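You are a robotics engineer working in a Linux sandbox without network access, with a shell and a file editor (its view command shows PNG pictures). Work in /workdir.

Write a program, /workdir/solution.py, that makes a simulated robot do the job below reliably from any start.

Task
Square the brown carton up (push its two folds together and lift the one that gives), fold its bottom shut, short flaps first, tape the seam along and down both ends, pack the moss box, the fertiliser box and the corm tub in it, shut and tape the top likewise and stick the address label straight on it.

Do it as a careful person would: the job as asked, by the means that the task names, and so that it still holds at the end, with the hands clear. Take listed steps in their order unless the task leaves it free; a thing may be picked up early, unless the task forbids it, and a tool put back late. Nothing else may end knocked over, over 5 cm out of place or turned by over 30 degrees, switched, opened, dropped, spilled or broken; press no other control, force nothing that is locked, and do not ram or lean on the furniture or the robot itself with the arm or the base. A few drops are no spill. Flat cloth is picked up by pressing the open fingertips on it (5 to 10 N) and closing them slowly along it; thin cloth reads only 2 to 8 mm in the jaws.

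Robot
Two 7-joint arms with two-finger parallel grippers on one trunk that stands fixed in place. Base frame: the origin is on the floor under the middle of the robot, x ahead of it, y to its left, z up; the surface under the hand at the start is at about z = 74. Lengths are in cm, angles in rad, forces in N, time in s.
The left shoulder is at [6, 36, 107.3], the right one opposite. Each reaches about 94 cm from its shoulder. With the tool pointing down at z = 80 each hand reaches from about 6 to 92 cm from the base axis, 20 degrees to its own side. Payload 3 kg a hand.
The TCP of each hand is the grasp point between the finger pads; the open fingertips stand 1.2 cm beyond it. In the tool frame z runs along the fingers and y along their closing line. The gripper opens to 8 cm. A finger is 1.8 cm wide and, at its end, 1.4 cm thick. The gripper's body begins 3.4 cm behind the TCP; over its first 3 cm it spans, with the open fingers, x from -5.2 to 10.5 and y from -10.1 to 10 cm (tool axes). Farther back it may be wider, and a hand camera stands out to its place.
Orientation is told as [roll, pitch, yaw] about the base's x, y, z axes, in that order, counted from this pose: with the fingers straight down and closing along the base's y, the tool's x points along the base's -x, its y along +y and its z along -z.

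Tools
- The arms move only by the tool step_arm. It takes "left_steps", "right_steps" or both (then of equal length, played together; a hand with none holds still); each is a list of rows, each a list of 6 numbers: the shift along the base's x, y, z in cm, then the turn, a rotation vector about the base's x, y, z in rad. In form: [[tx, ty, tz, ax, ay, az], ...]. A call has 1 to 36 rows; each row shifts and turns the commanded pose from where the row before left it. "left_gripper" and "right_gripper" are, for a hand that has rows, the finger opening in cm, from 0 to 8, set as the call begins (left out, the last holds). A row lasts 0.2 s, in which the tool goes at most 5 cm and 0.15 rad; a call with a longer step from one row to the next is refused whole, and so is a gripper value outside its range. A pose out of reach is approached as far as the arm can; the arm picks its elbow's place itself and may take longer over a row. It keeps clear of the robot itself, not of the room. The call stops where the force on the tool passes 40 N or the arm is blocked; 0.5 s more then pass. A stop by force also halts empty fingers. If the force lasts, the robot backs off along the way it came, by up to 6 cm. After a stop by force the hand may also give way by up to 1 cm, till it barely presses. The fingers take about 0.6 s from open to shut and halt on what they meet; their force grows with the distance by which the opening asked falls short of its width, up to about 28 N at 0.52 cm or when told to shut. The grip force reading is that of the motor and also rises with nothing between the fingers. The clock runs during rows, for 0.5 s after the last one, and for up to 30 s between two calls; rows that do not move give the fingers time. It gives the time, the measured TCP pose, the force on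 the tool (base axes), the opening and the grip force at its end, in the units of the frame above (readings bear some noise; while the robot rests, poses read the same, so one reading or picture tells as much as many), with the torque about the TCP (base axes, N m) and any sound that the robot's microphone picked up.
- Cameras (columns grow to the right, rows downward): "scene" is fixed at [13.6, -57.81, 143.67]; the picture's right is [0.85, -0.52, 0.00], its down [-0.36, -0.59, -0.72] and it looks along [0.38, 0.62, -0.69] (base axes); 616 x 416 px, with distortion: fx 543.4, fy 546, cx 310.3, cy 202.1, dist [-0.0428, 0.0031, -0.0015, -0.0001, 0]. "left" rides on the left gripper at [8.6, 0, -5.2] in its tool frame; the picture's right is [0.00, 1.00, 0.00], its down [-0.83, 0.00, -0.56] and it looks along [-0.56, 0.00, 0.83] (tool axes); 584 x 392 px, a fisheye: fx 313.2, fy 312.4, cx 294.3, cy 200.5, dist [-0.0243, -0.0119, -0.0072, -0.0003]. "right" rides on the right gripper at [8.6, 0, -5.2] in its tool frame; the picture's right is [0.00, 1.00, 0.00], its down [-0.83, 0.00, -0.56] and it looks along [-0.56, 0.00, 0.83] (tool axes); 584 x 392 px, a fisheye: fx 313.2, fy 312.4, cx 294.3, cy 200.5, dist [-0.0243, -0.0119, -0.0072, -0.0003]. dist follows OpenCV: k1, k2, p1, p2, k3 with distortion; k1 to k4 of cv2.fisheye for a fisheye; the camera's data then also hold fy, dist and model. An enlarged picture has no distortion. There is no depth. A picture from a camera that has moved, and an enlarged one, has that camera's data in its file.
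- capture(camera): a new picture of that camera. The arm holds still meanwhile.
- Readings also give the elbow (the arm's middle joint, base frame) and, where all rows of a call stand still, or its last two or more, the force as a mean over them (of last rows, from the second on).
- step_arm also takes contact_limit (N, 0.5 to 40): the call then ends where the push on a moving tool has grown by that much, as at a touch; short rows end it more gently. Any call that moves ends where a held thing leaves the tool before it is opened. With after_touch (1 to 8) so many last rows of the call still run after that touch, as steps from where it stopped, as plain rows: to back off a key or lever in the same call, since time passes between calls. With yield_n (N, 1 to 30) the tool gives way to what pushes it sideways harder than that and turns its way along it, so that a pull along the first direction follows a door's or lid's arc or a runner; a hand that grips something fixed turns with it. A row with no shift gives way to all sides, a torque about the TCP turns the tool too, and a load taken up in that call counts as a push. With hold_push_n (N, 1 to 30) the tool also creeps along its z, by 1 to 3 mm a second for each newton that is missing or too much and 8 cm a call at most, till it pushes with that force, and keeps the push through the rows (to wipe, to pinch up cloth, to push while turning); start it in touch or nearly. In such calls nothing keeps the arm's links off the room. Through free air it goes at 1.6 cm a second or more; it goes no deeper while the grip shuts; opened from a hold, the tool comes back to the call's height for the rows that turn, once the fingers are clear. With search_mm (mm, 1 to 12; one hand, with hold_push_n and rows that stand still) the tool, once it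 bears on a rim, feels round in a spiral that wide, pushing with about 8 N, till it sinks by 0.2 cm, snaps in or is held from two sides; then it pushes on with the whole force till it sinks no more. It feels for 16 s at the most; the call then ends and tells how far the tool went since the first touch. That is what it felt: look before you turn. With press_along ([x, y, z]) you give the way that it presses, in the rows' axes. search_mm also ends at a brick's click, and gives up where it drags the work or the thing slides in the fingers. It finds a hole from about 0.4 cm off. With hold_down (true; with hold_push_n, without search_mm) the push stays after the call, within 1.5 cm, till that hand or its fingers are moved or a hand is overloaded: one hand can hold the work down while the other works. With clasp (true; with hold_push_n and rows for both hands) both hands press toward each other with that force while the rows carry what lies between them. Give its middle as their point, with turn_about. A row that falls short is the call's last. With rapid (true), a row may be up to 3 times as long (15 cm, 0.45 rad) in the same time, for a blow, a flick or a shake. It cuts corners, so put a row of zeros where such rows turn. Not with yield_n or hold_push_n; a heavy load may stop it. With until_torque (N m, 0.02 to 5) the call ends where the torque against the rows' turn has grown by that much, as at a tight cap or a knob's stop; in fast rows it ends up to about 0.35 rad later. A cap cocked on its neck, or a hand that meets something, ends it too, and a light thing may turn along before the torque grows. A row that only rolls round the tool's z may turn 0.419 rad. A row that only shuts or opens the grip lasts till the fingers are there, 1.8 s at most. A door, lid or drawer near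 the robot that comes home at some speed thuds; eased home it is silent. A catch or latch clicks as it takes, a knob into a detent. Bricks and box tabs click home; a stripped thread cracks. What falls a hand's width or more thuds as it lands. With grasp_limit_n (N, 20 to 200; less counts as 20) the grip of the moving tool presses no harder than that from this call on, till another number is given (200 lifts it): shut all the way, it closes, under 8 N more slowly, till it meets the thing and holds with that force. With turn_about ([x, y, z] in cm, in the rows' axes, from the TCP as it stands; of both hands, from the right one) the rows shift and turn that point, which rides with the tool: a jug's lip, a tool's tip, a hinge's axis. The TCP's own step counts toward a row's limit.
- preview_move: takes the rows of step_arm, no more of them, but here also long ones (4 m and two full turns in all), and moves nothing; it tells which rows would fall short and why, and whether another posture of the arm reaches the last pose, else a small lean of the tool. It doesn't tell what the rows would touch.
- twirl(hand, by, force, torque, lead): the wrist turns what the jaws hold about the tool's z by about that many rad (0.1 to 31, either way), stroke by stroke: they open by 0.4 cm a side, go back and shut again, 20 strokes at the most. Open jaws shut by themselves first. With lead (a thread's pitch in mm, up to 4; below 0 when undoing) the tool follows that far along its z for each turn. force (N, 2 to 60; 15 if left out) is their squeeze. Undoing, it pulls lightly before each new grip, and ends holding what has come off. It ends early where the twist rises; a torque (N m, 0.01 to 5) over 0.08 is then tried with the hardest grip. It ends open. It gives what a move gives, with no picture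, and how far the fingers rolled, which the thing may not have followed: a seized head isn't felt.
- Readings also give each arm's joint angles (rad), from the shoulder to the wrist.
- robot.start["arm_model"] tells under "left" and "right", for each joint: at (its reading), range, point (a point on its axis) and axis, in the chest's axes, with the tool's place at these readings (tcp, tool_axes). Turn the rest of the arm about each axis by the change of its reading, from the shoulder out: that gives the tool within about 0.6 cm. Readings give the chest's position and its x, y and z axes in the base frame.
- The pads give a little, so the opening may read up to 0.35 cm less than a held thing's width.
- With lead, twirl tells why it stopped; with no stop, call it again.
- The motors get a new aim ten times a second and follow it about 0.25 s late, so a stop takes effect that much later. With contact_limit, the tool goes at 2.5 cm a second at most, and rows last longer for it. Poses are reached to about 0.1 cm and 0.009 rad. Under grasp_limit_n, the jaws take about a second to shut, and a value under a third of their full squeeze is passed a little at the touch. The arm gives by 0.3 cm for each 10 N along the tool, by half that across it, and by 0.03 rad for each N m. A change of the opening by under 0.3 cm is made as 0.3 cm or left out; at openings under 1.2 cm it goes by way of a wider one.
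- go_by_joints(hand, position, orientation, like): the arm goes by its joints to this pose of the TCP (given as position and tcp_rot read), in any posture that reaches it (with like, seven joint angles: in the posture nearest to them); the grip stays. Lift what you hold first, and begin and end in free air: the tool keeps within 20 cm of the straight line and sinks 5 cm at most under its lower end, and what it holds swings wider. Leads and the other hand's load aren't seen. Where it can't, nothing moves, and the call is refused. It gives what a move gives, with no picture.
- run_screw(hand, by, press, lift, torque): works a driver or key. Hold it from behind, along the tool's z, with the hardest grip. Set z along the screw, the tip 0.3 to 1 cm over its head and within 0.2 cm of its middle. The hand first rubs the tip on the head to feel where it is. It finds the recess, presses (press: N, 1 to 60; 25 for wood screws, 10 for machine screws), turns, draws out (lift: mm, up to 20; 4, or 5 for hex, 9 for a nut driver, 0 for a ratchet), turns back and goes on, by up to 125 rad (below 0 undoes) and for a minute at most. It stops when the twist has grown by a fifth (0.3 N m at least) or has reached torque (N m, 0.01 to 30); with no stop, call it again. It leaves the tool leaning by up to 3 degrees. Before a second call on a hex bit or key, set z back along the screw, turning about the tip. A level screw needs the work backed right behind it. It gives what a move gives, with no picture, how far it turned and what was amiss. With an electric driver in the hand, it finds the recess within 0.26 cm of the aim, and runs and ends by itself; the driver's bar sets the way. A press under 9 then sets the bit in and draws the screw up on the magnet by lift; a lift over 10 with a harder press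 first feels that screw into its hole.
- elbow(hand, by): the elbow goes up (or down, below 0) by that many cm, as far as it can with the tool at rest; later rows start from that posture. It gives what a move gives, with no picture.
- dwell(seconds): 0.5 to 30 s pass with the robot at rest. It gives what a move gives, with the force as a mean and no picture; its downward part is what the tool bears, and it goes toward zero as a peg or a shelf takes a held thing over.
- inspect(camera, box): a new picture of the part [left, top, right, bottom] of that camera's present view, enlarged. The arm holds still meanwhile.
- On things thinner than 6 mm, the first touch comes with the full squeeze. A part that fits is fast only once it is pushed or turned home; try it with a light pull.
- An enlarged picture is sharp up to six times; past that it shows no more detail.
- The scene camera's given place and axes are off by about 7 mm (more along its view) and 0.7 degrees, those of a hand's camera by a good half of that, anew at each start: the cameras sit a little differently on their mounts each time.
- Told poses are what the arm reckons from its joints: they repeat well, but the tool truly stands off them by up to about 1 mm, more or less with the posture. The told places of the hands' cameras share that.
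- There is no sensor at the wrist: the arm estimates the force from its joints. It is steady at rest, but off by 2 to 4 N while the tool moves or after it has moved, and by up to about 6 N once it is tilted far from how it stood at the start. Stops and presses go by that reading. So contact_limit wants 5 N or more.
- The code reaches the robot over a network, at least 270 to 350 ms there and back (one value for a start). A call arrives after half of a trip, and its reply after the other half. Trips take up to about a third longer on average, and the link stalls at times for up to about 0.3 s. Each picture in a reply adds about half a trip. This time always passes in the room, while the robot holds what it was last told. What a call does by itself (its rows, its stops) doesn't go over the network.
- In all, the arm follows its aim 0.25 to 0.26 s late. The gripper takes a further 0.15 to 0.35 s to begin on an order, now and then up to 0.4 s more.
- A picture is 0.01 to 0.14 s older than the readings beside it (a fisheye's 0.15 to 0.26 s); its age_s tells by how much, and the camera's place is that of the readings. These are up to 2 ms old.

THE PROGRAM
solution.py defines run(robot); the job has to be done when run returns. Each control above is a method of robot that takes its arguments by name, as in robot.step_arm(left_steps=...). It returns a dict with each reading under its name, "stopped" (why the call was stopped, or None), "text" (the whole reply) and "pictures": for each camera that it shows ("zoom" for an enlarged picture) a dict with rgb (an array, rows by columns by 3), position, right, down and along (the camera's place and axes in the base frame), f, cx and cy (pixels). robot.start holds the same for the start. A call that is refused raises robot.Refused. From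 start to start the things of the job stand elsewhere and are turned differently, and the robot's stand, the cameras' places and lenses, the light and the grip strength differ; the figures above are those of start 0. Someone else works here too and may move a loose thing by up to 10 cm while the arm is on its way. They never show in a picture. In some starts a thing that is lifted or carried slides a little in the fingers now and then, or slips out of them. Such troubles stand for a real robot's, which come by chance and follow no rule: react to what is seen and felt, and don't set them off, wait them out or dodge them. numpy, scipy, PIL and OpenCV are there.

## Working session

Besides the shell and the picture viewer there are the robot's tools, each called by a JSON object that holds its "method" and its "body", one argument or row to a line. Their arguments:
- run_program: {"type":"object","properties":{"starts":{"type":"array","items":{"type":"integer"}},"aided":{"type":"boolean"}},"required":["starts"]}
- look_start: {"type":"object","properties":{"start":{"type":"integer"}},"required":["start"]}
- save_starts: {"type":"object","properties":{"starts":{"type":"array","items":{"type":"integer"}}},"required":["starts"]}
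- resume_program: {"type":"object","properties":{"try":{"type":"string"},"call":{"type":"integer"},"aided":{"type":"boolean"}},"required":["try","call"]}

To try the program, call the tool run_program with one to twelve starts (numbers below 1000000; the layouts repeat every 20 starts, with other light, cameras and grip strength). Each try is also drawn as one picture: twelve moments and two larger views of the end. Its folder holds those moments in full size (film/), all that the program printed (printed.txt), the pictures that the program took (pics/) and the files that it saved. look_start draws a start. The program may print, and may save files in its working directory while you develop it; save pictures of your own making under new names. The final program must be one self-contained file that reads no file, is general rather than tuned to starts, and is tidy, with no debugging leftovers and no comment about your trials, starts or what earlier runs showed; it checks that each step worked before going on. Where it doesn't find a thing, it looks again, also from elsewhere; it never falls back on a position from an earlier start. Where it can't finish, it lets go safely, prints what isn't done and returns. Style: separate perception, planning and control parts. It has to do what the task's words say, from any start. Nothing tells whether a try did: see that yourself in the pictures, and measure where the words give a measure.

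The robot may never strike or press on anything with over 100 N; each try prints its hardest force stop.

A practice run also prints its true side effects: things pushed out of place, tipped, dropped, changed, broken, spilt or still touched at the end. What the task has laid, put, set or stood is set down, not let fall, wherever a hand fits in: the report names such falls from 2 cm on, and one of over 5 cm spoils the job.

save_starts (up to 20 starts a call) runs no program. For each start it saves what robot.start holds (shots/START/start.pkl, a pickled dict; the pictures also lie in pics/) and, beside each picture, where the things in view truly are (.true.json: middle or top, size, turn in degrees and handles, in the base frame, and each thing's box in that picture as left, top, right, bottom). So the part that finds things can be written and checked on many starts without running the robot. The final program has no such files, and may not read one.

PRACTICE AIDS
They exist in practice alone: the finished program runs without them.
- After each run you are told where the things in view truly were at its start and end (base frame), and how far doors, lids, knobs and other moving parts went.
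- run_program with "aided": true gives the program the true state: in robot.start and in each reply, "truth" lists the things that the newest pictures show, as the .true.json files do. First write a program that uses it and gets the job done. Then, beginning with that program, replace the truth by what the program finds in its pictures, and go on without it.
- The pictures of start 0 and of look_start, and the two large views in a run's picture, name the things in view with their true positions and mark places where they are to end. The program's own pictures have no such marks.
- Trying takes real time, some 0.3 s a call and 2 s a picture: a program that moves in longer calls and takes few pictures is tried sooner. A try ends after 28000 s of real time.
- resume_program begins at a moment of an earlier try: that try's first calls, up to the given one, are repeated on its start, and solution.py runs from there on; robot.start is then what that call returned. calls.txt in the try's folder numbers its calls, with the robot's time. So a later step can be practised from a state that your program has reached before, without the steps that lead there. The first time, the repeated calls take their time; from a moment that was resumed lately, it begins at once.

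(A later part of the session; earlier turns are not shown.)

{"method": "run_program", "body": {
  "starts": [190,191,192,193,194,195,196,197,198,199]
}}

```text
start 190: the program ran to its end; ended at 1247 s after 523 calls; force stops 0; side effects: none; picture: runs/104_start190/film.png
truly, at the start (base frame, cm): brown carton middle [49.3, -2.5, 74.2], turned -106.0 degrees; moss box middle [50.3, 25.3, 76.0], turned -130.0 degrees; brown carton inside top [45.5, -1.4, 80.8], turned -106.0 degrees; fertiliser box middle [63.0, 21.7, 75.5], turned 89.0 degrees; corm tub middle [54.1, 15.0, 76.6], turned 19.0 degrees; address label middle [70.0, 21.9, 81.5], turned -79.0 degrees; brown carton back top flap middle [53.3, -17.2, 75.0], turned to 0.0 degrees (shut 90.0, open 0.0); brown carton back wall middle [45.7, -15.0, 75.0], turned to 178.0 degrees (shut 90.0, open 0.0); brown carton right top flap middle [52.0, -20.4, 74.4], turned to -0.0 degrees (shut 90.0, open 0.0); brown carton right wall middle [44.7, -18.4, 74.4], turned to 2.0 degrees (shut 90.0, open 0.0); brown carton front top flap middle [56.9, -4.7, 74.2], turned to 0.0 degrees (shut 90.0, open 0.0); brown carton back bottom flap middle [38.1, -12.8, 75.0], turned to 0.0 degrees (shut 90.0, open 0.0); brown carton left top flap middle [57.4, -1.2, 74.8], turned to 0.0 degrees (shut 90.0, open 0.0); brown carton left wall middle [50.2, 0.9, 74.8], turned to 2.0 degrees (shut 90.0, open 0.0); brown carton right bottom flap middle [37.5, -16.3, 74.4], turned to -0.0 degrees (shut 90.0, open 0.0); label feeder middle [74.0, 22.7, 77.7], turned -79.0 degrees
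truly, at the end (base frame, cm): brown carton middle [57.8, -9.3, 78.7], turned -101.0 degrees; address label middle [48.1, -7.9, 83.5], turned 170.0 degrees; square post middle [66.7, -54.5, 83.2], turned -90.0 degrees; square post middle [73.3, -54.5, 83.2], turned -90.0 degrees; seedling pot middle [58.0, -54.5, 78.0], turned -170.0 degrees; seedling pot middle [49.5, -54.5, 78.0], turned 170.0 degrees; light module middle [44.6, -60.2, 74.9], turned 90.0 degrees; post holder middle [70.0, -54.5, 75.4], turned -90.0 degrees; lamp base middle [59.5, -74.0, 75.9], turned -90.0 degrees; green tape gun middle [56.8, -36.9, 76.9], turned 6.0 degrees; pot saucer middle [47.5, -74.0, 75.7], turned -90.0 degrees; lamp bar middle [70.5, -74.0, 74.7], turned -90.0 degrees; brown carton left top flap middle [52.5, -1.4, 82.9], turned to 89.9 degrees (shut 90.0, open 0.0); brown carton left wall middle [53.1, 1.9, 78.7], turned to 89.4 degrees (shut 90.0, open 0.0); lamp leaflet middle [88.9, -74.0, 87.3], turned -90.0 degrees; brown carton back top flap middle [47.9, -7.5, 83.3], turned to 90.3 degrees (shut 90.0, open 0.0)
truly, parts that move: brown carton back top flap turns from 90 (shut) to 0 (open) degrees: 0 at the start, -97.7 to 90.4 on the way, 90.3 at the end; brown carton back wall turns from 90 (shut) to 0 (open) degrees: 178 at the start, 45.2 to 178 on the way, 90.6 at the end; brown carton right top flap turns from 90 (shut) to 0 (open) degrees: -0 at the start, -0 to 98.1 on the way, 89.9 at the end; brown carton right wall turns from 90 (shut) to 0 (open) degrees: 2 at the start, 2 to 134.8 on the way, 89.4 at the end; brown carton front top flap turns from 90 (shut) to 0 (open) degrees: 0 at the start, -100.4 to 90.4 on the way, 90.2 at the end; brown carton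 back bottom flap turns from 90 (shut) to 0 (open) degrees: 0 at the start, -0.1 to 90.4 on the way, 90 at the end; brown carton left top flap turns from 90 (shut) to 0 (open) degrees: 0 at the start, -4.4 to 114.4 on the way, 89.9 at the end; brown carton left wall turns from 90 (shut) to 0 (open) degrees: 2 at the start, 2 to 134.8 on the way, 89.4 at the end
The job is done.

start 191: the program ran to its end; ended at 1370 s after 566 calls; force stops 0; side effects: none; picture: runs/104_start191/film.png
truly, at the start (base frame, cm): brown carton middle [52.1, -9.2, 74.2], turned -88.0 degrees; moss box middle [44.0, 16.6, 76.0], turned 12.0 degrees; brown carton inside top [48.2, -9.4, 80.8], turned -88.0 degrees; fertiliser box middle [56.5, 11.8, 75.5], turned -96.0 degrees; corm tub middle [45.4, 6.5, 76.6], turned -26.0 degrees; address label middle [66.3, 11.2, 81.5], turned -83.0 degrees; label feeder middle [70.3, 11.7, 77.7], turned -83.0 degrees; brown carton back wall middle [52.7, -22.2, 75.0], turned to 178.0 degrees (shut 90.0, open 0.0); brown carton back top flap middle [60.6, -21.9, 75.0], turned to 0.0 degrees (shut 90.0, open 0.0); brown carton right wall middle [52.9, -25.7, 74.4], turned to 2.0 degrees (shut 90.0, open 0.0); brown carton back bottom flap middle [44.8, -22.6, 75.0], turned to 0.0 degrees (shut 90.0, open 0.0); brown carton left wall middle [52.0, -5.7, 74.8], turned to 2.0 degrees (shut 90.0, open 0.0); brown carton right top flap middle [60.3, -25.4, 74.4], turned to -0.0 degrees (shut 90.0, open 0.0); brown carton front top flap middle [60.0, -8.9, 74.2], turned to 0.0 degrees (shut 90.0, open 0.0); brown carton left top flap middle [59.5, -5.4, 74.8], turned to 0.0 degrees (shut 90.0, open 0.0); brown carton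 right bottom flap middle [45.4, -26.0, 74.4], turned to -0.0 degrees (shut 90.0, open 0.0)
truly, at the end (base frame, cm): brown carton middle [59.0, -19.0, 78.7], turned -101.0 degrees; address label middle [49.1, -17.7, 83.5], turned 169.0 degrees; square post middle [66.7, -64.5, 83.2], turned -90.0 degrees; square post middle [73.3, -64.5, 83.2], turned -90.0 degrees; seedling pot middle [58.0, -64.5, 78.0], turned -170.0 degrees; seedling pot middle [49.5, -64.5, 78.0], turned 170.0 degrees; green tape gun middle [60.0, -46.7, 76.9], turned -1.0 degrees; post holder middle [70.0, -64.5, 75.4], turned -90.0 degrees; light module middle [44.6, -70.2, 74.9], turned 90.0 degrees; brown carton right top flap middle [51.1, -24.5, 82.9], turned to 89.9 degrees (shut 90.0, open 0.0); brown carton right wall middle [50.4, -27.7, 78.7], turned to 89.8 degrees (shut 90.0, open 0.0); brown carton left top flap middle [53.8, -11.0, 82.9], turned to 89.9 degrees (shut 90.0, open 0.0); lamp base middle [59.5, -84.0, 75.9], turned -90.0 degrees; pot saucer middle [47.5, -84.0, 75.7], turned -90.0 degrees; brown carton left wall middle [54.4, -7.7, 78.7], turned to 89.8 degrees (shut 90.0, open 0.0); brown carton back top flap middle [49.1, -17.1, 83.3], turned to 90.3 degrees (shut 90.0, open 0.0)
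truly, parts that move: brown carton back wall turns from 90 (shut) to 0 (open) degrees: 178 at the start, 45.1 to 178 on the way, 90.2 at the end; brown carton back top flap turns from 90 (shut) to 0 (open) degrees: 0 at the start, -98.3 to 90.4 on the way, 90.3 at the end; brown carton right wall turns from 90 (shut) to 0 (open) degrees: 2 at the start, 2 to 134.9 on the way, 89.8 at the end; brown carton back bottom flap turns from 90 (shut) to 0 (open) degrees: 0 at the start, -0.6 to 90.4 on the way, 90 at the end; brown carton left wall turns from 90 (shut) to 0 (open) degrees: 2 at the start, 2 to 134.9 on the way, 89.8 at the end; brown carton right top flap turns from 90 (shut) to 0 (open) degrees: -0 at the start, -0 to 99.1 on the way, 89.9 at the end; brown carton front top flap turns from 90 (shut) to 0 (open) degrees: 0 at the start, -100.6 to 90.4 on the way, 90.2 at the end; brown carton left top flap turns from 90 (shut) to 0 (open) degrees: 0 at the start, -4.6 to 115.4 on the way, 89.9 at the end
The job is done.

start 192: the program ran to its end; ended at 1245 s after 516 calls; force stops 0; side effects: none; picture: runs/104_start192/film.png
truly, at the start (base frame, cm): brown carton middle [51.5, -12.3, 74.2], turned -95.0 degrees; moss box middle [56.0, 15.7, 76.0], turned -64.0 degrees; brown carton inside top [47.5, -12.0, 80.8], turned -95.0 degrees; fertiliser box middle [53.2, 4.5, 75.5], turned 119.0 degrees; corm tub middle [44.0, 13.1, 76.6], turned 51.0 degrees; address label middle [65.7, 11.3, 81.5], turned -88.0 degrees; brown carton back wall middle [50.4, -25.3, 75.0], turned to 178.0 degrees (shut 90.0, open 0.0); brown carton back top flap middle [58.3, -25.9, 75.0], turned to 0.0 degrees (shut 90.0, open 0.0); brown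 carton right wall middle [50.2, -28.8, 74.4], turned to 2.0 degrees (shut 90.0, open 0.0); brown carton front top flap middle [59.3, -13.0, 74.2], turned to 0.0 degrees (shut 90.0, open 0.0); brown carton right top flap middle [57.6, -29.4, 74.4], turned to -0.0 degrees (shut 90.0, open 0.0); brown carton left wall middle [51.8, -8.8, 74.8], turned to 2.0 degrees (shut 90.0, open 0.0); brown carton back bottom flap middle [42.6, -24.7, 75.0], turned to 0.0 degrees (shut 90.0, open 0.0); brown carton left top flap middle [59.2, -9.4, 74.8], turned to 0.0 degrees (shut 90.0, open 0.0); brown carton front bottom flap middle [43.6, -11.7, 74.2], turned to 0.0 degrees (shut 90.0, open 0.0); brown carton right bottom flap middle [42.7, -28.2, 74.4], turned to -0.0 degrees (shut 90.0, open 0.0)
truly, at the end (base frame, cm): brown carton middle [59.4, -15.4, 78.7], turned -102.0 degrees; address label middle [49.3, -13.9, 83.5], turned 168.0 degrees; square post middle [66.7, -64.5, 83.2], turned -90.0 degrees; square post middle [73.3, -64.5, 83.2], turned -90.0 degrees; seedling pot middle [58.0, -64.5, 78.0], turned -170.0 degrees; seedling pot middle [49.5, -64.5, 78.0], turned 170.0 degrees; green tape gun middle [57.1, -43.0, 76.9], turned -2.0 degrees; post holder middle [70.0, -64.5, 75.4], turned -90.0 degrees; light module middle [44.6, -70.2, 74.9], turned 90.0 degrees; lamp base middle [59.5, -84.0, 75.9], turned -90.0 degrees; brown carton left top flap middle [54.3, -7.5, 82.9], turned to 89.9 degrees (shut 90.0, open 0.0); pot saucer middle [47.5, -84.0, 75.7], turned -90.0 degrees; brown carton left wall middle [54.9, -4.2, 78.7], turned to 88.2 degrees (shut 90.0, open 0.0); brown carton right top flap middle [51.3, -20.9, 82.9], turned to 89.9 degrees (shut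 90.0, open 0.0); brown carton right wall middle [50.7, -24.2, 78.7], turned to 88.2 degrees (shut 90.0, open 0.0); lamp bar middle [70.5, -84.0, 74.7], turned -90.0 degrees
truly, parts that move: brown carton back wall turns from 90 (shut) to 0 (open) degrees: 178 at the start, 45.1 to 178 on the way, 91.8 at the end; brown carton back top flap turns from 90 (shut) to 0 (open) degrees: 0 at the start, -98.3 to 90.4 on the way, 90.2 at the end; brown carton right wall turns from 90 (shut) to 0 (open) degrees: 2 at the start, 2 to 134.9 on the way, 88.2 at the end; brown carton front top flap turns from 90 (shut) to 0 (open) degrees: 0 at the start, -99.2 to 90.4 on the way, 90.2 at the end; brown carton right top flap turns from 90 (shut) to 0 (open) degrees: -0 at the start, -0 to 98.1 on the way, 89.9 at the end; brown carton left wall turns from 90 (shut) to 0 (open) degrees: 2 at the start, 2 to 134.9 on the way, 88.2 at the end; brown carton back bottom flap turns from 90 (shut) to 0 (open) degrees: 0 at the start, -0.6 to 90.4 on the way, 90 at the end; brown carton left top flap turns from 90 (shut) to 0 (open) degrees: 0 at the start, -4.5 to 115.5 on the way, 89.9 at the end
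The job is done.

start 193: the program ran to its end; ended at 186 s after 91 calls; force stops 0; side effects: cp corms on the floor; picture: runs/104_start193/film.png
truly, at the start (base frame, cm): brown carton middle [63.2, -15.1, 74.2], turned -114.0 degrees; moss box middle [45.6, 11.8, 76.0], turned 103.0 degrees; brown carton inside top [59.6, -13.5, 80.8], turned -114.0 degrees; fertiliser box middle [54.6, 5.8, 75.5], turned 86.0 degrees; corm tub middle [46.7, -4.7, 76.6], turned -19.0 degrees; address label middle [67.5, 7.2, 81.5], turned -84.0 degrees; brown carton back bottom flap middle [50.6, -23.7, 75.0], turned to 0.0 degrees (shut 90.0, open 0.0); brown carton right bottom flap middle [49.5, -27.0, 74.4], turned to -0.0 degrees (shut 90.0, open 0.0); brown carton back wall middle [57.8, -26.9, 75.0], turned to 178.0 degrees (shut 90.0, open 0.0); brown carton right wall middle [56.3, -30.1, 74.4], turned to 2.0 degrees (shut 90.0, open 0.0); label feeder middle [71.5, 7.6, 77.7], turned -84.0 degrees; brown carton front bottom flap middle [56.0, -11.8, 74.2], turned to 0.0 degrees (shut 90.0, open 0.0); brown carton right top flap middle [63.2, -33.2, 74.4], turned to -0.0 degrees (shut 90.0, open 0.0); brown carton back top flap middle [65.0, -30.2, 75.0], turned to 0.0 degrees (shut 90.0, open 0.0); brown carton left bottom flap middle [57.8, -8.8, 74.8], turned to 0.0 degrees (shut 90.0, open 0.0); brown carton left wall middle [64.6, -11.9, 74.8], turned to 2.0 degrees (shut 90.0, open 0.0)
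truly, at the end (base frame, cm): moss box middle [45.6, 11.8, 76.0], turned 103.0 degrees; brown carton inside top [59.6, -13.5, 80.8], turned -114.0 degrees; fertiliser box middle [54.6, 5.8, 75.5], turned 86.0 degrees; address label middle [67.5, 7.2, 81.5], turned -84.0 degrees; square post middle [66.7, -69.5, 83.2], turned -90.0 degrees; green tape gun middle [58.1, -51.9, 76.9], turned 14.0 degrees; square post middle [73.3, -69.5, 83.2], turned -90.0 degrees; seedling pot middle [58.0, -69.5, 78.0], turned -170.0 degrees; seedling pot middle [49.5, -69.5, 78.0], turned 170.0 degrees; post holder middle [70.0, -69.5, 75.4], turned -90.0 degrees; light module middle [44.6, -75.2, 74.9], turned 90.0 degrees; brown carton right top flap middle [63.2, -33.2, 74.4], turned to -0.0 degrees (shut 90.0, open 0.0); brown carton right wall middle [56.3, -30.1, 74.4], turned to 2.0 degrees (shut 90.0, open 0.0); brown carton back top flap middle [65.0, -30.2, 75.0], turned to 0.0 degrees (shut 90.0, open 0.0); brown carton back wall middle [57.8, -26.9, 75.0], turned to 178.0 degrees (shut 90.0, open 0.0)
truly, parts that move: brown carton back bottom flap turns from 90 (shut) to 0 (open) degrees: 0 at the start, 0 to 0 on the way, 0 at the end; brown carton right bottom flap turns from 90 (shut) to 0 (open) degrees: -0 at the start, -0 to -0 on the way, -0 at the end; brown carton back wall turns from 90 (shut) to 0 (open) degrees: 178 at the start, 178 to 178 on the way, 178 at the end; brown carton right wall turns from 90 (shut) to 0 (open) degrees: 2 at the start, 2 to 2 on the way, 2 at the end; brown carton front bottom flap turns from 90 (shut) to 0 (open) degrees: 0 at the start, 0 to 0 on the way, 0 at the end; brown carton right top flap turns from 90 (shut) to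 0 (open) degrees: -0 at the start, -0 to -0 on the way, -0 at the end; brown carton back top flap turns from 90 (shut) to 0 (open) degrees: 0 at the start, 0 to 0 on the way, 0 at the end; brown carton left bottom flap turns from 90 (shut) to 0 (open) degrees: 0 at the start, 0 to 0 on the way, 0 at the end
Trouble while trying to make room: a move was stopped: stopped in row 3 (left hand): the held thing left the tool; the commanded pose is now the measured one.
Trouble while trying to make room: the corm tub was not found.
Trouble while trying to make room: the corm tub was not found.
Trouble while trying to make room: the corm tub was not found.
Trouble while trying to make room: the corm tub was not found.
Trouble while trying to make room: the corm tub was not found.
Not done: make room; square the carton; stand it bottom up; fold the bottom's short flaps; fold the bottom's long flaps; tape the bottom; lay the carton down; stand it upright; spread the top's long flaps; pack the moss box; pack the fertiliser box; pack the corm tub; fold the top's short flaps; fold the top's long flaps; tape the top; stick the label on.

start 194: the program ran to its end; ended at 1243 s after 552 calls; force stops 0; side effects: none; picture: runs/104_start194/film.png
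truly, at the start (base frame, cm): brown carton middle [37.9, -23.9, 74.2], turned -55.0 degrees; moss box middle [31.7, 4.7, 76.0], turned -91.0 degrees; brown carton inside top [34.6, -26.2, 80.8], turned -55.0 degrees; fertiliser box middle [43.8, 6.3, 75.5], turned 71.0 degrees; corm tub middle [32.1, -3.0, 76.6], turned -58.0 degrees; address label middle [51.1, -1.9, 81.5], turned -90.0 degrees; green tape gun middle [43.7, -53.6, 76.9], turned 14.0 degrees; brown carton right bottom flap middle [41.2, -41.8, 74.4], turned to -0.0 degrees (shut 90.0, open 0.0); brown carton back wall middle [45.3, -34.6, 75.0], turned to 178.0 degrees (shut 90.0, open 0.0); brown carton back bottom flap middle [38.8, -39.1, 75.0], turned to 0.0 degrees (shut 90.0, open 0.0); brown carton back top flap middle [51.8, -30.1, 75.0], turned to 0.0 degrees (shut 90.0, open 0.0); label feeder middle [55.1, -1.9, 77.7], turned -90.0 degrees; square post middle [51.7, -74.5, 83.2], turned -90.0 degrees; square post middle [58.3, -74.5, 83.2], turned -90.0 degrees; carton leaflet middle [75.7, -26.8, 87.3], turned -100.0 degrees; brown carton front bottom flap middle [31.4, -28.4, 74.2], turned to 0.0 degrees (shut 90.0, open 0.0)
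truly, at the end (base frame, cm): brown carton middle [54.2, -27.3, 78.7], turned -101.0 degrees; address label middle [44.5, -26.2, 83.5], turned 170.0 degrees; square post middle [58.3, -74.5, 83.2], turned -90.0 degrees; square post middle [51.7, -74.5, 83.2], turned -90.0 degrees; green tape gun middle [44.0, -53.5, 76.9], turned 14.0 degrees; brown carton right top flap middle [46.3, -32.9, 82.9], turned to 89.9 degrees (shut 90.0, open 0.0); post holder middle [55.0, -74.5, 75.4], turned -90.0 degrees; brown carton right wall middle [45.7, -36.1, 78.7], turned to 88.8 degrees (shut 90.0, open 0.0); seedling pot middle [43.0, -74.5, 78.0], turned -170.0 degrees; label feeder middle [55.0, -1.9, 77.7], turned -90.0 degrees; brown carton front top flap middle [51.0, -26.7, 83.3], turned to 90.2 degrees (shut 90.0, open 0.0); brown carton left top flap middle [49.0, -19.4, 82.9], turned to 89.9 degrees (shut 90.0, open 0.0); seedling pot middle [34.5, -74.5, 78.0], turned 170.0 degrees; brown carton back top flap middle [44.3, -25.6, 83.3], turned to 90.3 degrees (shut 90.0, open 0.0); brown carton left wall middle [49.6, -16.2, 78.7], turned to 88.8 degrees (shut 90.0, open 0.0); carton leaflet middle [75.7, -26.8, 87.3], turned -100.0 degrees
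truly, parts that move: brown carton right bottom flap turns from 90 (shut) to 0 (open) degrees: -0 at the start, -0 to 134 on the way, 89.6 at the end; brown carton back wall turns from 90 (shut) to 0 (open) degrees: 178 at the start, 45.1 to 178 on the way, 91.2 at the end; brown carton back bottom flap turns from 90 (shut) to 0 (open) degrees: 0 at the start, -0.1 to 90.4 on the way, 90 at the end; brown carton back top flap turns from 90 (shut) to 0 (open) degrees: 0 at the start, -97.8 to 90.5 on the way, 90.3 at the end; brown carton front bottom flap turns from 90 (shut) to 0 (open) degrees: 0 at the start, 0 to 90.4 on the way, 90 at the end; brown carton left top flap turns from 90 (shut) to 0 (open) degrees: 0 at the start, -4.5 to 113.8 on the way, 89.9 at the end; brown carton left bottom flap turns from 90 (shut) to 0 (open) degrees: 0 at the start, -4.6 to 134.3 on the way, 89.6 at the end; brown carton left wall turns from 90 (shut) to 0 (open) degrees: 2 at the start, 2 to 134.9 on the way, 88.8 at the end
The job is done.

start 195: the program ran to its end; ended at 1194 s after 504 calls; force stops 0; side effects: none; picture: runs/104_start195/film.png
truly, at the start (base frame, cm): brown carton middle [47.0, -15.8, 74.2], turned -91.0 degrees; moss box middle [40.9, 11.2, 76.0], turned 112.0 degrees; brown carton inside top [43.0, -15.7, 80.8], turned -91.0 degrees; fertiliser box middle [39.6, 2.1, 75.5], turned 29.0 degrees; corm tub middle [29.9, 3.0, 76.6], turned 123.0 degrees; address label middle [50.2, 7.8, 81.5], turned -89.0 degrees; label feeder middle [54.2, 7.8, 77.7], turned -89.0 degrees; brown carton back top flap middle [54.6, -28.9, 75.0], turned to 0.0 degrees (shut 90.0, open 0.0); brown carton right top flap middle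 [54.1, -32.4, 74.4], turned to -0.0 degrees (shut 90.0, open 0.0); brown carton back wall middle [46.7, -28.7, 75.0], turned to 178.0 degrees (shut 90.0, open 0.0); brown carton right wall middle [46.6, -32.3, 74.4], turned to 2.0 degrees (shut 90.0, open 0.0); carton leaflet middle [76.8, -17.0, 87.3], turned -93.0 degrees; brown carton front top flap middle [54.9, -15.9, 74.2], turned to 0.0 degrees (shut 90.0, open 0.0); green tape gun middle [44.8, -49.1, 76.9], turned 21.0 degrees; brown carton back bottom flap middle [38.8, -28.6, 75.0], turned to 0.0 degrees (shut 90.0, open 0.0); brown carton right bottom flap middle [39.1, -32.1, 74.4], turned to -0.0 degrees (shut 90.0, open 0.0)
truly, at the end (base frame, cm): brown carton middle [57.6, -17.3, 78.7], turned -102.0 degrees; address label middle [47.6, -15.6, 83.5], turned 168.0 degrees; square post middle [58.3, -69.5, 83.2], turned -90.0 degrees; square post middle [51.7, -69.5, 83.2], turned -90.0 degrees; green tape gun middle [44.8, -48.8, 76.9], turned 21.0 degrees; post holder middle [55.0, -69.5, 75.4], turned -90.0 degrees; seedling pot middle [43.0, -69.5, 78.0], turned -170.0 degrees; label feeder middle [54.2, 7.8, 77.7], turned -89.0 degrees; seedling pot middle [34.5, -69.5, 78.0], turned 170.0 degrees; brown carton left top flap middle [52.6, -9.4, 82.9], turned to 90.0 degrees (shut 90.0, open 0.0); brown carton right top flap middle [49.5, -22.8, 82.9], turned to 90.0 degrees (shut 90.0, open 0.0); brown carton left wall middle [53.2, -6.1, 78.7], turned to 87.6 degrees (shut 90.0, open 0.0); brown carton right wall middle [48.9, -26.0, 78.7], turned to 87.6 degrees (shut 90.0, open 0.0); lamp leaflet middle [73.9, -89.0, 87.3], turned -90.0 degrees; brown carton back top flap middle [47.7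, -15.6, 83.3], turned to 90.3 degrees (shut 90.0, open 0.0)
truly, parts that move: brown carton back top flap turns from 90 (shut) to 0 (open) degrees: 0 at the start, -99.5 to 90.4 on the way, 90.3 at the end; brown carton right top flap turns from 90 (shut) to 0 (open) degrees: -0 at the start, -0 to 99 on the way, 90 at the end; brown carton back wall turns from 90 (shut) to 0 (open) degrees: 178 at the start, 45.1 to 178 on the way, 92.4 at the end; brown carton right wall turns from 90 (shut) to 0 (open) degrees: 2 at the start, 2 to 134.9 on the way, 87.6 at the end; brown carton front top flap turns from 90 (shut) to 0 (open) degrees: 0 at the start, -99.5 to 90.4 on the way, 90.2 at the end; brown carton back bottom flap turns from 90 (shut) to 0 (open) degrees: 0 at the start, -1.4 to 90.4 on the way, 90 at the end; brown carton right bottom flap turns from 90 (shut) to 0 (open) degrees: -0 at the start, -0 to 134.3 on the way, 89.6 at the end; brown carton front bottom flap turns from 90 (shut) to 0 (open) degrees: 0 at the start, -0.4 to 90.4 on the way, 90 at the end
The job is done.

start 196: the program ran to its end; ended at 1174 s after 481 calls; force stops 0; side effects: none; picture: runs/104_start196/film.png
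truly, at the start (base frame, cm): brown carton middle [46.3, -8.7, 74.2], turned -107.0 degrees; moss box middle [50.7, 20.8, 76.0], turned -178.0 degrees; brown carton inside top [42.5, -7.5, 80.8], turned -107.0 degrees; fertiliser box middle [50.4, 8.2, 75.5], turned 41.0 degrees; corm tub middle [40.1, 19.6, 76.6], turned 119.0 degrees; address label middle [63.3, 18.0, 81.5], turned -85.0 degrees; carton leaflet middle [80.7, -12.3, 87.3], turned -92.0 degrees; brown carton back top flap middle [50.1, -23.4, 75.0], turned to 0.0 degrees (shut 90.0, open 0.0); label feeder middle [67.2, 18.3, 77.7], turned -85.0 degrees; brown carton front top flap middle [53.9, -11.0, 74.2], turned to 0.0 degrees (shut 90.0, open 0.0); brown carton right top flap middle [48.7, -26.6, 74.4], turned to -0.0 degrees (shut 90.0, open 0.0); brown carton left top flap middle [54.5, -7.5, 74.8], turned to 0.0 degrees (shut 90.0, open 0.0); green tape gun middle [51.8, -42.9, 76.9], turned 2.0 degrees; brown carton back wall middle [42.6, -21.1, 75.0], turned to 178.0 degrees (shut 90.0, open 0.0); brown carton right wall middle [41.5, -24.5, 74.4], turned to 2.0 degrees (shut 90.0, open 0.0); brown carton left wall middle [47.3, -5.3, 74.8], turned to 2.0 degrees (shut 90.0, open 0.0)
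truly, at the end (base frame, cm): brown carton middle [58.4, -14.3, 78.7], turned -104.0 degrees; address label middle [48.4, -12.2, 83.5], turned 166.0 degrees; square post middle [61.7, -59.5, 83.2], turned -90.0 degrees; square post middle [68.3, -59.5, 83.2], turned -90.0 degrees; seedling pot middle [53.0, -59.5, 78.0], turned -170.0 degrees; seedling pot middle [44.5, -59.5, 78.0], turned 170.0 degrees; post holder middle [65.0, -59.5, 75.4], turned -90.0 degrees; green tape gun middle [51.8, -42.6, 76.9], turned 2.0 degrees; light module middle [39.6, -65.2, 74.9], turned 90.0 degrees; lamp base middle [54.5, -79.0, 75.9], turned -90.0 degrees; lamp bar middle [65.5, -79.0, 74.7], turned -90.0 degrees; pot saucer middle [42.5, -79.0, 75.7], turned -90.0 degrees; brown carton left top flap middle [53.6, -6.2, 82.9], turned to 90.0 degrees (shut 90.0, open 0.0); lamp leaflet middle [83.9, -79.0, 87.3], turned -90.0 degrees; brown carton left wall middle [54.3, -3.0, 78.7], turned to 88.2 degrees (shut 90.0, open 0.0); brown carton back top flap middle [48.6, -12.3, 83.3], turned to 90.3 degrees (shut 90.0, open 0.0)
truly, parts that move: brown carton back top flap turns from 90 (shut) to 0 (open) degrees: 0 at the start, -98.2 to 90.4 on the way, 90.3 at the end; brown carton front top flap turns from 90 (shut) to 0 (open) degrees: 0 at the start, -99.3 to 90.4 on the way, 90.2 at the end; brown carton right top flap turns from 90 (shut) to 0 (open) degrees: -0 at the start, -0 to 99.1 on the way, 90 at the end; brown carton left top flap turns from 90 (shut) to 0 (open) degrees: 0 at the start, -4.4 to 115.5 on the way, 90 at the end; brown carton back wall turns from 90 (shut) to 0 (open) degrees: 178 at the start, 45.1 to 178 on the way, 91.8 at the end; brown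 carton right wall turns from 90 (shut) to 0 (open) degrees: 2 at the start, 2 to 134.9 on the way, 88.2 at the end; brown carton left wall turns from 90 (shut) to 0 (open) degrees: 2 at the start, 2 to 134.9 on the way, 88.2 at the end; brown carton right bottom flap turns from 90 (shut) to 0 (open) degrees: -0 at the start, -0 to 134 on the way, 89.6 at the end
Trouble while trying to tape the bottom: the tape gun has slipped in the jaws.
The job is done.

start 197: the program ran to its end; ended at 1314 s after 544 calls; force stops 0; side effects: none; picture: runs/104_start197/film.png
truly, at the start (base frame, cm): brown carton middle [45.9, -1.3, 74.2], turned -43.0 degrees; moss box middle [35.9, 25.7, 76.0], turned -84.0 degrees; brown carton inside top [43.2, -4.2, 80.8], turned -43.0 degrees; fertiliser box middle [47.2, 24.3, 75.5], turned 87.0 degrees; corm tub middle [36.7, 15.6, 76.6], turned 102.0 degrees; address label middle [53.8, 18.8, 81.5], turned -90.0 degrees; brown carton back wall middle [55.4, -10.1, 75.0], turned to 178.0 degrees (shut 90.0, open 0.0); brown carton back bottom flap middle [50.0, -15.9, 75.0], turned to 0.0 degrees (shut 90.0, open 0.0); brown carton back top flap middle [60.7, -4.4, 75.0], turned to 0.0 degrees (shut 90.0, open 0.0); label feeder middle [57.8, 18.9, 77.7], turned -90.0 degrees; green tape gun middle [51.4, -36.3, 76.9], turned -1.0 degrees; brown carton front bottom flap middle [40.5, -7.0, 74.2], turned to 0.0 degrees (shut 90.0, open 0.0); brown carton front top flap middle [51.2, 4.5, 74.2], turned to 0.0 degrees (shut 90.0, open 0.0); brown carton left wall middle [43.3, 1.1, 74.8], turned to 2.0 degrees (shut 90.0, open 0.0); carton leaflet middle [84.6, -2.0, 87.3], turned -88.0 degrees; brown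 carton left bottom flap middle [38.2, -4.4, 74.8], turned to 0.0 degrees (shut 90.0, open 0.0)
truly, at the end (base frame, cm): brown carton middle [56.9, -8.5, 78.7], turned -102.0 degrees; address label middle [47.2, -6.9, 83.5], turned 168.0 degrees; square post middle [56.7, -54.5, 83.2], turned -90.0 degrees; square post middle [63.3, -54.5, 83.2], turned -90.0 degrees; seedling pot middle [48.0, -54.5, 78.0], turned -170.0 degrees; post holder middle [60.0, -54.5, 75.4], turned -90.0 degrees; seedling pot middle [39.5, -54.5, 78.0], turned 170.0 degrees; lamp bar middle [60.5, -74.0, 74.7], turned -90.0 degrees; lamp leaflet middle [78.9, -74.0, 87.3], turned -90.0 degrees; lamp base middle [49.5, -74.0, 75.9], turned -90.0 degrees; green tape gun middle [51.5, -36.2, 76.9], turned -1.0 degrees; light module middle [34.6, -60.2, 74.9], turned 90.0 degrees; label feeder middle [57.7, 18.9, 77.7], turned -90.0 degrees; brown carton left top flap middle [51.8, -0.3, 82.9], turned to 90.0 degrees (shut 90.0, open 0.0); pot saucer middle [37.5, -74.0, 75.7], turned -90.0 degrees; brown carton left wall middle [52.5, 2.9, 78.7], turned to 89.7 degrees (shut 90.0, open 0.0)
truly, parts that move: brown carton back wall turns from 90 (shut) to 0 (open) degrees: 178 at the start, 45.2 to 178 on the way, 90.3 at the end; brown carton back bottom flap turns from 90 (shut) to 0 (open) degrees: 0 at the start, -0.8 to 90.4 on the way, 90 at the end; brown carton back top flap turns from 90 (shut) to 0 (open) degrees: 0 at the start, -98 to 90.5 on the way, 90.3 at the end; brown carton front bottom flap turns from 90 (shut) to 0 (open) degrees: 0 at the start, 0 to 90.4 on the way, 90 at the end; brown carton front top flap turns from 90 (shut) to 0 (open) degrees: 0 at the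 start, -101 to 90.4 on the way, 90.2 at the end; brown carton left wall turns from 90 (shut) to 0 (open) degrees: 2 at the start, 2 to 134.8 on the way, 89.7 at the end; brown carton left bottom flap turns from 90 (shut) to 0 (open) degrees: 0 at the start, -4.4 to 133.6 on the way, 89.6 at the end; brown carton left top flap turns from 90 (shut) to 0 (open) degrees: 0 at the start, -4.4 to 113.8 on the way, 90 at the end
The job is done.

start 198: the program ran to its end; ended at 1236 s after 526 calls; force stops 0; side effects: none; picture: runs/104_start198/film.png
truly, at the start (base frame, cm): brown carton middle [37.1, -14.3, 74.2], turned -75.0 degrees; moss box middle [31.6, 9.0, 76.0], turned -79.0 degrees; brown carton inside top [33.3, -15.4, 80.8], turned -75.0 degrees; fertiliser box middle [36.9, 1.1, 75.5], turned -7.0 degrees; corm tub middle [46.1, 2.6, 76.6], turned 83.0 degrees; address label middle [53.8, 8.3, 81.5], turned -92.0 degrees; label feeder middle [57.8, 8.1, 77.7], turned -92.0 degrees; brown carton left top flap middle [43.4, -9.0, 74.8], turned to 0.0 degrees (shut 90.0, open 0.0); green tape gun middle [43.6, -53.6, 76.9], turned -18.0 degrees; brown carton back top flap middle [48.2, -24.8, 75.0], turned to 0.0 degrees (shut 90.0, open 0.0); carton leaflet middle [76.7, -24.7, 87.3], turned -81.0 degrees; brown carton front top flap middle [44.7, -12.2, 74.2], turned to 0.0 degrees (shut 90.0, open 0.0); brown carton back wall middle [40.6, -26.8, 75.0], turned to 178.0 degrees (shut 90.0, open 0.0); brown carton left wall middle [36.2, -10.9, 74.8], turned to 2.0 degrees (shut 90.0, open 0.0); brown carton right bottom flap middle [34.3, -32.2, 74.4], turned to -0.0 degrees (shut 90.0, open 0.0); square post middle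 [51.7, -69.5, 83.2], turned -90.0 degrees
truly, at the end (base frame, cm): brown carton middle [53.1, -23.1, 78.7], turned -108.0 degrees; address label middle [43.6, -20.9, 83.5], turned 163.0 degrees; square post middle [58.3, -69.5, 83.2], turned -90.0 degrees; square post middle [51.7, -69.5, 83.2], turned -90.0 degrees; green tape gun middle [43.7, -53.7, 76.9], turned -18.0 degrees; post holder middle [55.0, -69.5, 75.4], turned -90.0 degrees; seedling pot middle [43.0, -69.5, 78.0], turned -170.0 degrees; label feeder middle [57.8, 8.1, 77.7], turned -92.0 degrees; seedling pot middle [34.5, -69.5, 78.0], turned 170.0 degrees; brown carton right top flap middle [44.5, -27.8, 82.9], turned to 89.9 degrees (shut 90.0, open 0.0); brown carton left top flap middle [48.8, -14.8, 82.9], turned to 89.9 degrees (shut 90.0, open 0.0); brown carton right wall middle [43.6, -31.0, 78.7], turned to 88.1 degrees (shut 90.0, open 0.0); brown carton left wall middle [49.7, -11.6, 78.7], turned to 88.1 degrees (shut 90.0, open 0.0); brown carton back top flap middle [43.4, -20.5, 83.3], turned to 90.3 degrees (shut 90.0, open 0.0); brown carton front top flap middle [49.9, -22.1, 83.3], turned to 90.2 degrees (shut 90.0, open 0.0); lamp leaflet middle [73.9, -89.0, 87.3], turned -90.0 degrees
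truly, parts that move: brown carton left top flap turns from 90 (shut) to 0 (open) degrees: 0 at the start, -4.5 to 115.1 on the way, 89.9 at the end; brown carton back top flap turns from 90 (shut) to 0 (open) degrees: 0 at the start, -98.7 to 90.4 on the way, 90.3 at the end; brown carton front top flap turns from 90 (shut) to 0 (open) degrees: 0 at the start, -99.3 to 90.4 on the way, 90.2 at the end; brown carton back wall turns from 90 (shut) to 0 (open) degrees: 178 at the start, 45.1 to 178 on the way, 91.9 at the end; brown carton left wall turns from 90 (shut) to 0 (open) degrees: 2 at the start, 2 to 134.9 on the way, 88.1 at the end; brown carton right bottom flap turns from 90 (shut) to 0 (open) degrees: -0 at the start, -0 to 134.1 on the way, 89.7 at the end; brown carton back bottom flap turns from 90 (shut) to 0 (open) degrees: 0 at the start, -0.6 to 90.4 on the way, 90 at the end; brown carton left bottom flap turns from 90 (shut) to 0 (open) degrees: 0 at the start, -4.4 to 134.3 on the way, 89.6 at the end
The job is done.

start 199: the program ran to its end; ended at 1300 s after 543 calls; force stops 0; side effects: none; picture: runs/104_start199/film.png
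truly, at the start (base frame, cm): brown carton middle [54.5, -12.5, 74.2], turned -89.0 degrees; moss box middle [44.6, 6.3, 76.0], turned -68.0 degrees; brown carton inside top [50.5, -12.6, 80.8], turned -89.0 degrees; fertiliser box middle [55.1, 5.8, 75.5], turned -96.0 degrees; corm tub middle [37.6, -10.2, 76.6], turned -108.0 degrees; address label middle [62.1, 8.6, 81.5], turned -101.0 degrees; brown carton back bottom flap middle [46.9, -25.7, 75.0], turned to 0.0 degrees (shut 90.0, open 0.0); brown carton back wall middle [54.7, -25.5, 75.0], turned to 178.0 degrees (shut 90.0, open 0.0); brown carton right bottom flap middle [47.3, -29.2, 74.4], turned to -0.0 degrees (shut 90.0, open 0.0); brown carton front bottom flap middle [46.6, -12.7, 74.2], turned to 0.0 degrees (shut 90.0, open 0.0); brown carton left bottom flap middle [46.9, -9.2, 74.8], turned to 0.0 degrees (shut 90.0, open 0.0); brown carton left wall middle [54.4, -9.0, 74.8], turned to 2.0 degrees (shut 90.0, open 0.0); brown carton back top flap middle [62.6, -25.4, 75.0], turned to 0.0 degrees (shut 90.0, open 0.0); label feeder middle [66.1, 7.8, 77.7], turned -101.0 degrees; brown carton front top flap middle [62.4, -12.4, 74.2], turned to 0.0 degrees (shut 90.0, open 0.0); brown carton left top flap middle [61.9, -8.9, 74.8], turned to 0.0 degrees (shut 90.0, open 0.0)
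truly, at the end (base frame, cm): brown carton middle [57.6, -15.0, 78.7], turned -101.0 degrees; address label middle [48.0, -12.9, 83.5], turned 169.0 degrees; square post middle [61.7, -69.5, 83.2], turned -90.0 degrees; square post middle [68.3, -69.5, 83.2], turned -90.0 degrees; seedling pot middle [53.0, -69.5, 78.0], turned -170.0 degrees; green tape gun middle [54.1, -43.3, 76.9], turned 18.0 degrees; seedling pot middle [44.5, -69.5, 78.0], turned 170.0 degrees; post holder middle [65.0, -69.5, 75.4], turned -90.0 degrees; light module middle [39.6, -75.2, 74.9], turned 90.0 degrees; brown carton left top flap middle [52.4, -7.1, 82.9], turned to 89.9 degrees (shut 90.0, open 0.0); brown carton left wall middle [53.0, -3.8, 78.7], turned to 89.3 degrees (shut 90.0, open 0.0); brown carton back top flap middle [47.7, -13.2, 83.3], turned to 90.3 degrees (shut 90.0, open 0.0); brown carton right top flap middle [49.6, -20.5, 82.9], turned to 89.9 degrees (shut 90.0, open 0.0); brown carton right wall middle [49.0, -23.8, 78.7], turned to 89.3 degrees (shut 90.0, open 0.0)
truly, parts that move: brown carton back bottom flap turns from 90 (shut) to 0 (open) degrees: 0 at the start, -0.1 to 90.4 on the way, 90 at the end; brown carton back wall turns from 90 (shut) to 0 (open) degrees: 178 at the start, 45.1 to 178 on the way, 90.7 at the end; brown carton right bottom flap turns from 90 (shut) to 0 (open) degrees: -0 at the start, -0 to 134.3 on the way, 89.6 at the end; brown carton front bottom flap turns from 90 (shut) to 0 (open) degrees: 0 at the start, -0.2 to 90.4 on the way, 90 at the end; brown carton left bottom flap turns from 90 (shut) to 0 (open) degrees: 0 at the start, -4.4 to 133.8 on the way, 89.6 at the end; brown carton left wall turns from 90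 (shut) to 0 (open) degrees: 2 at the start, 2 to 134.9 on the way, 89.3 at the end; brown carton back top flap turns from 90 (shut) to 0 (open) degrees: 0 at the start, -98.2 to 90.4 on the way, 90.3 at the end; brown carton front top flap turns from 90 (shut) to 0 (open) degrees: 0 at the start, -98 to 90.4 on the way, 90.2 at the end
The job is done.
```

View /workdir/runs/104_start193/film.png

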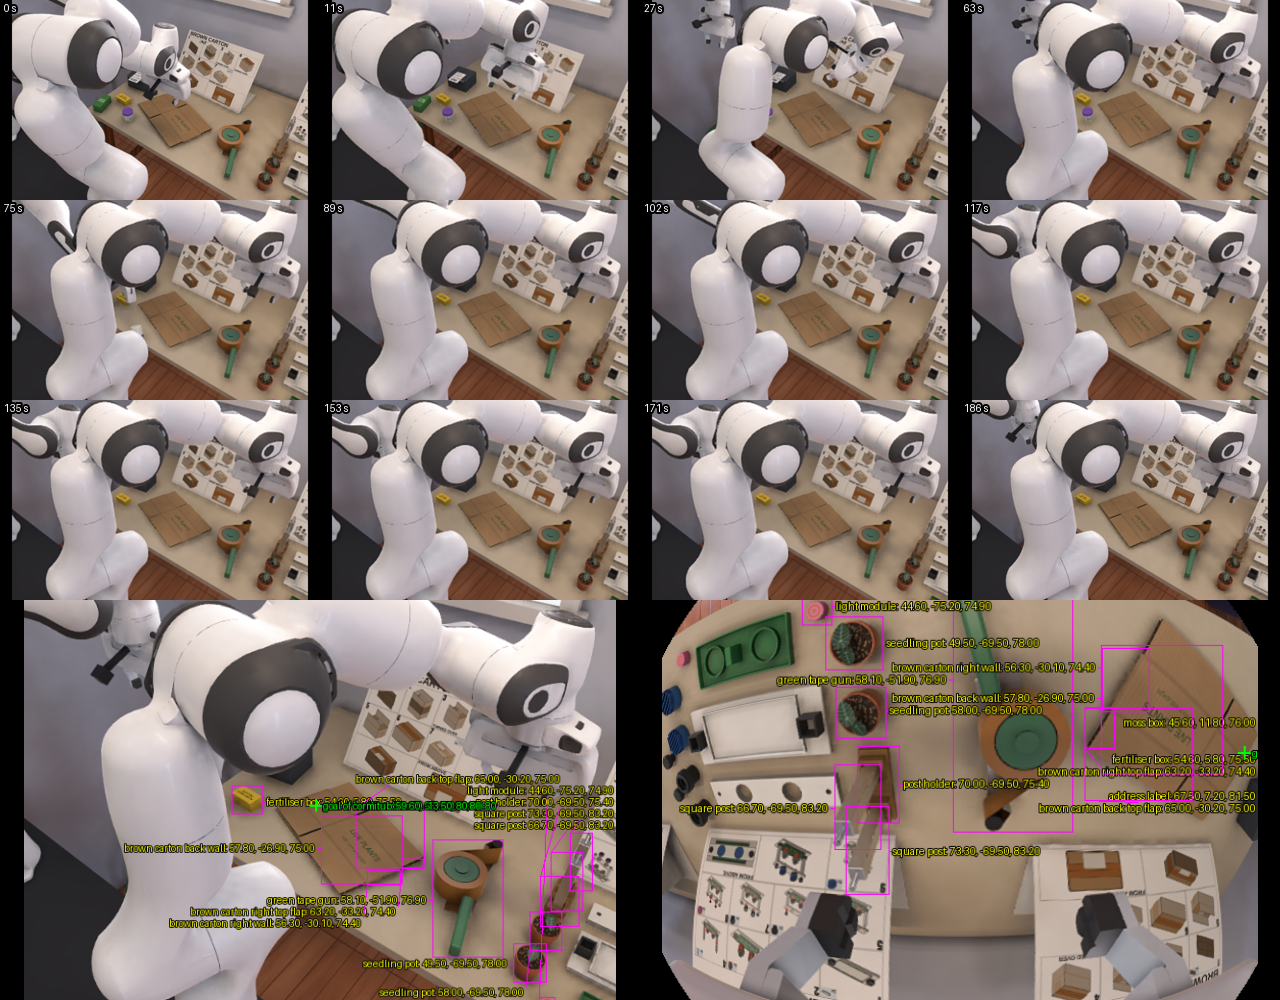

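```bash
cd /workdir && ls runs/104_start193 runs/104_start193/film && cut -c1-220 runs/104_start193/calls.txt | sed -n 15,50p; grep -n "def " src/44_job.py | head -80
```

```text
runs/104_start193:
calls.txt
film
film.png
pics
printed.txt
solution.py

runs/104_start193/film:
00_0s.png
01_11s.png
02_27s.png
03_63s.png
04_75s.png
05_89s.png
06_102s.png
07_117s.png
08_135s.png
09_153s.png
10_171s.png
11_186s.png
15 23.0 s capture
16 27.0 s go_by_joints
17 27.3 s capture
18 29.6 s go_by_joints
19 29.8 s capture
20 32.4 s go_by_joints
21 32.6 s capture
22 63.3 s go_by_joints
23 65.7 s go_by_joints
24 66.0 s capture
25 67.6 s step_arm
26 70.0 s step_arm
27 72.6 s step_arm
28 74.0 s step_arm
29 75.4 s step_arm
30 77.6 s step_arm
31 82.0 s step_arm
32 86.8 s step_arm
33 89.4 s step_arm
34 91.0 s go_by_joints
35 91.3 s capture
36 94.3 s go_by_joints
37 94.6 s capture
38 98.6 s go_by_joints
39 98.9 s capture
40 101.6 s go_by_joints
41 101.8 s capture
42 104.5 s go_by_joints
43 104.8 s capture
44 107.2 s step_arm
45 109.2 s go_by_joints
46 109.5 s capture
47 112.5 s go_by_joints
48 112.8 s capture
49 116.8 s go_by_joints
50 117.0 s capture
11:    def __init__(self, robot):
23:    def note(self, **changes):
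27:    def travel(self, hand, posture, *poses):
30:    def travel_both(self, postures, *pairs):
34:    def park(self, *hands):
40:    def survey(self):
47:    def views_round(self, target, facing, azimuths, elevation=58, distance=38):
59:    def look_at_flat(self):
69:    def look_at_carton(self, *guesses):
82:    def views_of(self, article, *viewpoints):
88:    def look_for_article(self, last):
102:    def reach_for(self, grips):
110:    def close_in(self, name, pitches):
133:    def take(self, name, pitches=PITCHES):
149:    def let_go_of(self, grip):
155:    def set_down(self, article, grip):
167:    def lay_out(self):
180:    def place_flat(self):
189:    def still_there(self, flat):
193:    def slide(self, track):
210:    def square(self):
223:    def open_out(self, flat):
252:    def stand(self, goal):
275:    def carton_in_place(self):
296:    def stand_on_flaps(self):
299:    def lay_down(self):
306:        def pair(part, half_width, lift=0.0):
321:    def stand_upright(self):
326:    def spread_flaps(self):
340:    def is_packed(self, name):
352:    def pack(self, name):
378:    def fold_short_flaps(self):
384:        def pair(angle):
400:    def hold_short_flaps(self):
412:    def fold_long_flaps(self):
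443:    def hold_shut(self, carton):
452:    def drag_gun(self, gun, goal):
465:    def hover_over_gun(self):
487:    def take_gun(self):
501:    def put_gun_back(self):
511:    def roll(self, carton, stations, **options):
517:    def draw_tape(self, carton, stations, **options):
522:    def anchor_tape(self, carton):
539:    def round_corner(self, carton):
547:    def start_tape(self, carton):
563:    def finish_tape(self, carton):
572:    def end_tape(self, carton):
592:    def tape(self):
613:    def take_label(self):
633:    def stick_label(self):
663:    def free_right_hand(self):
672:    def free_left_hand(self):
682:    def get_clear(self):
693:    def take_stock(self):
705:    def attempt(self, name, step, tries=6):
719:    def leave(self):
727:    def steps(self):
745:def run(robot):
```

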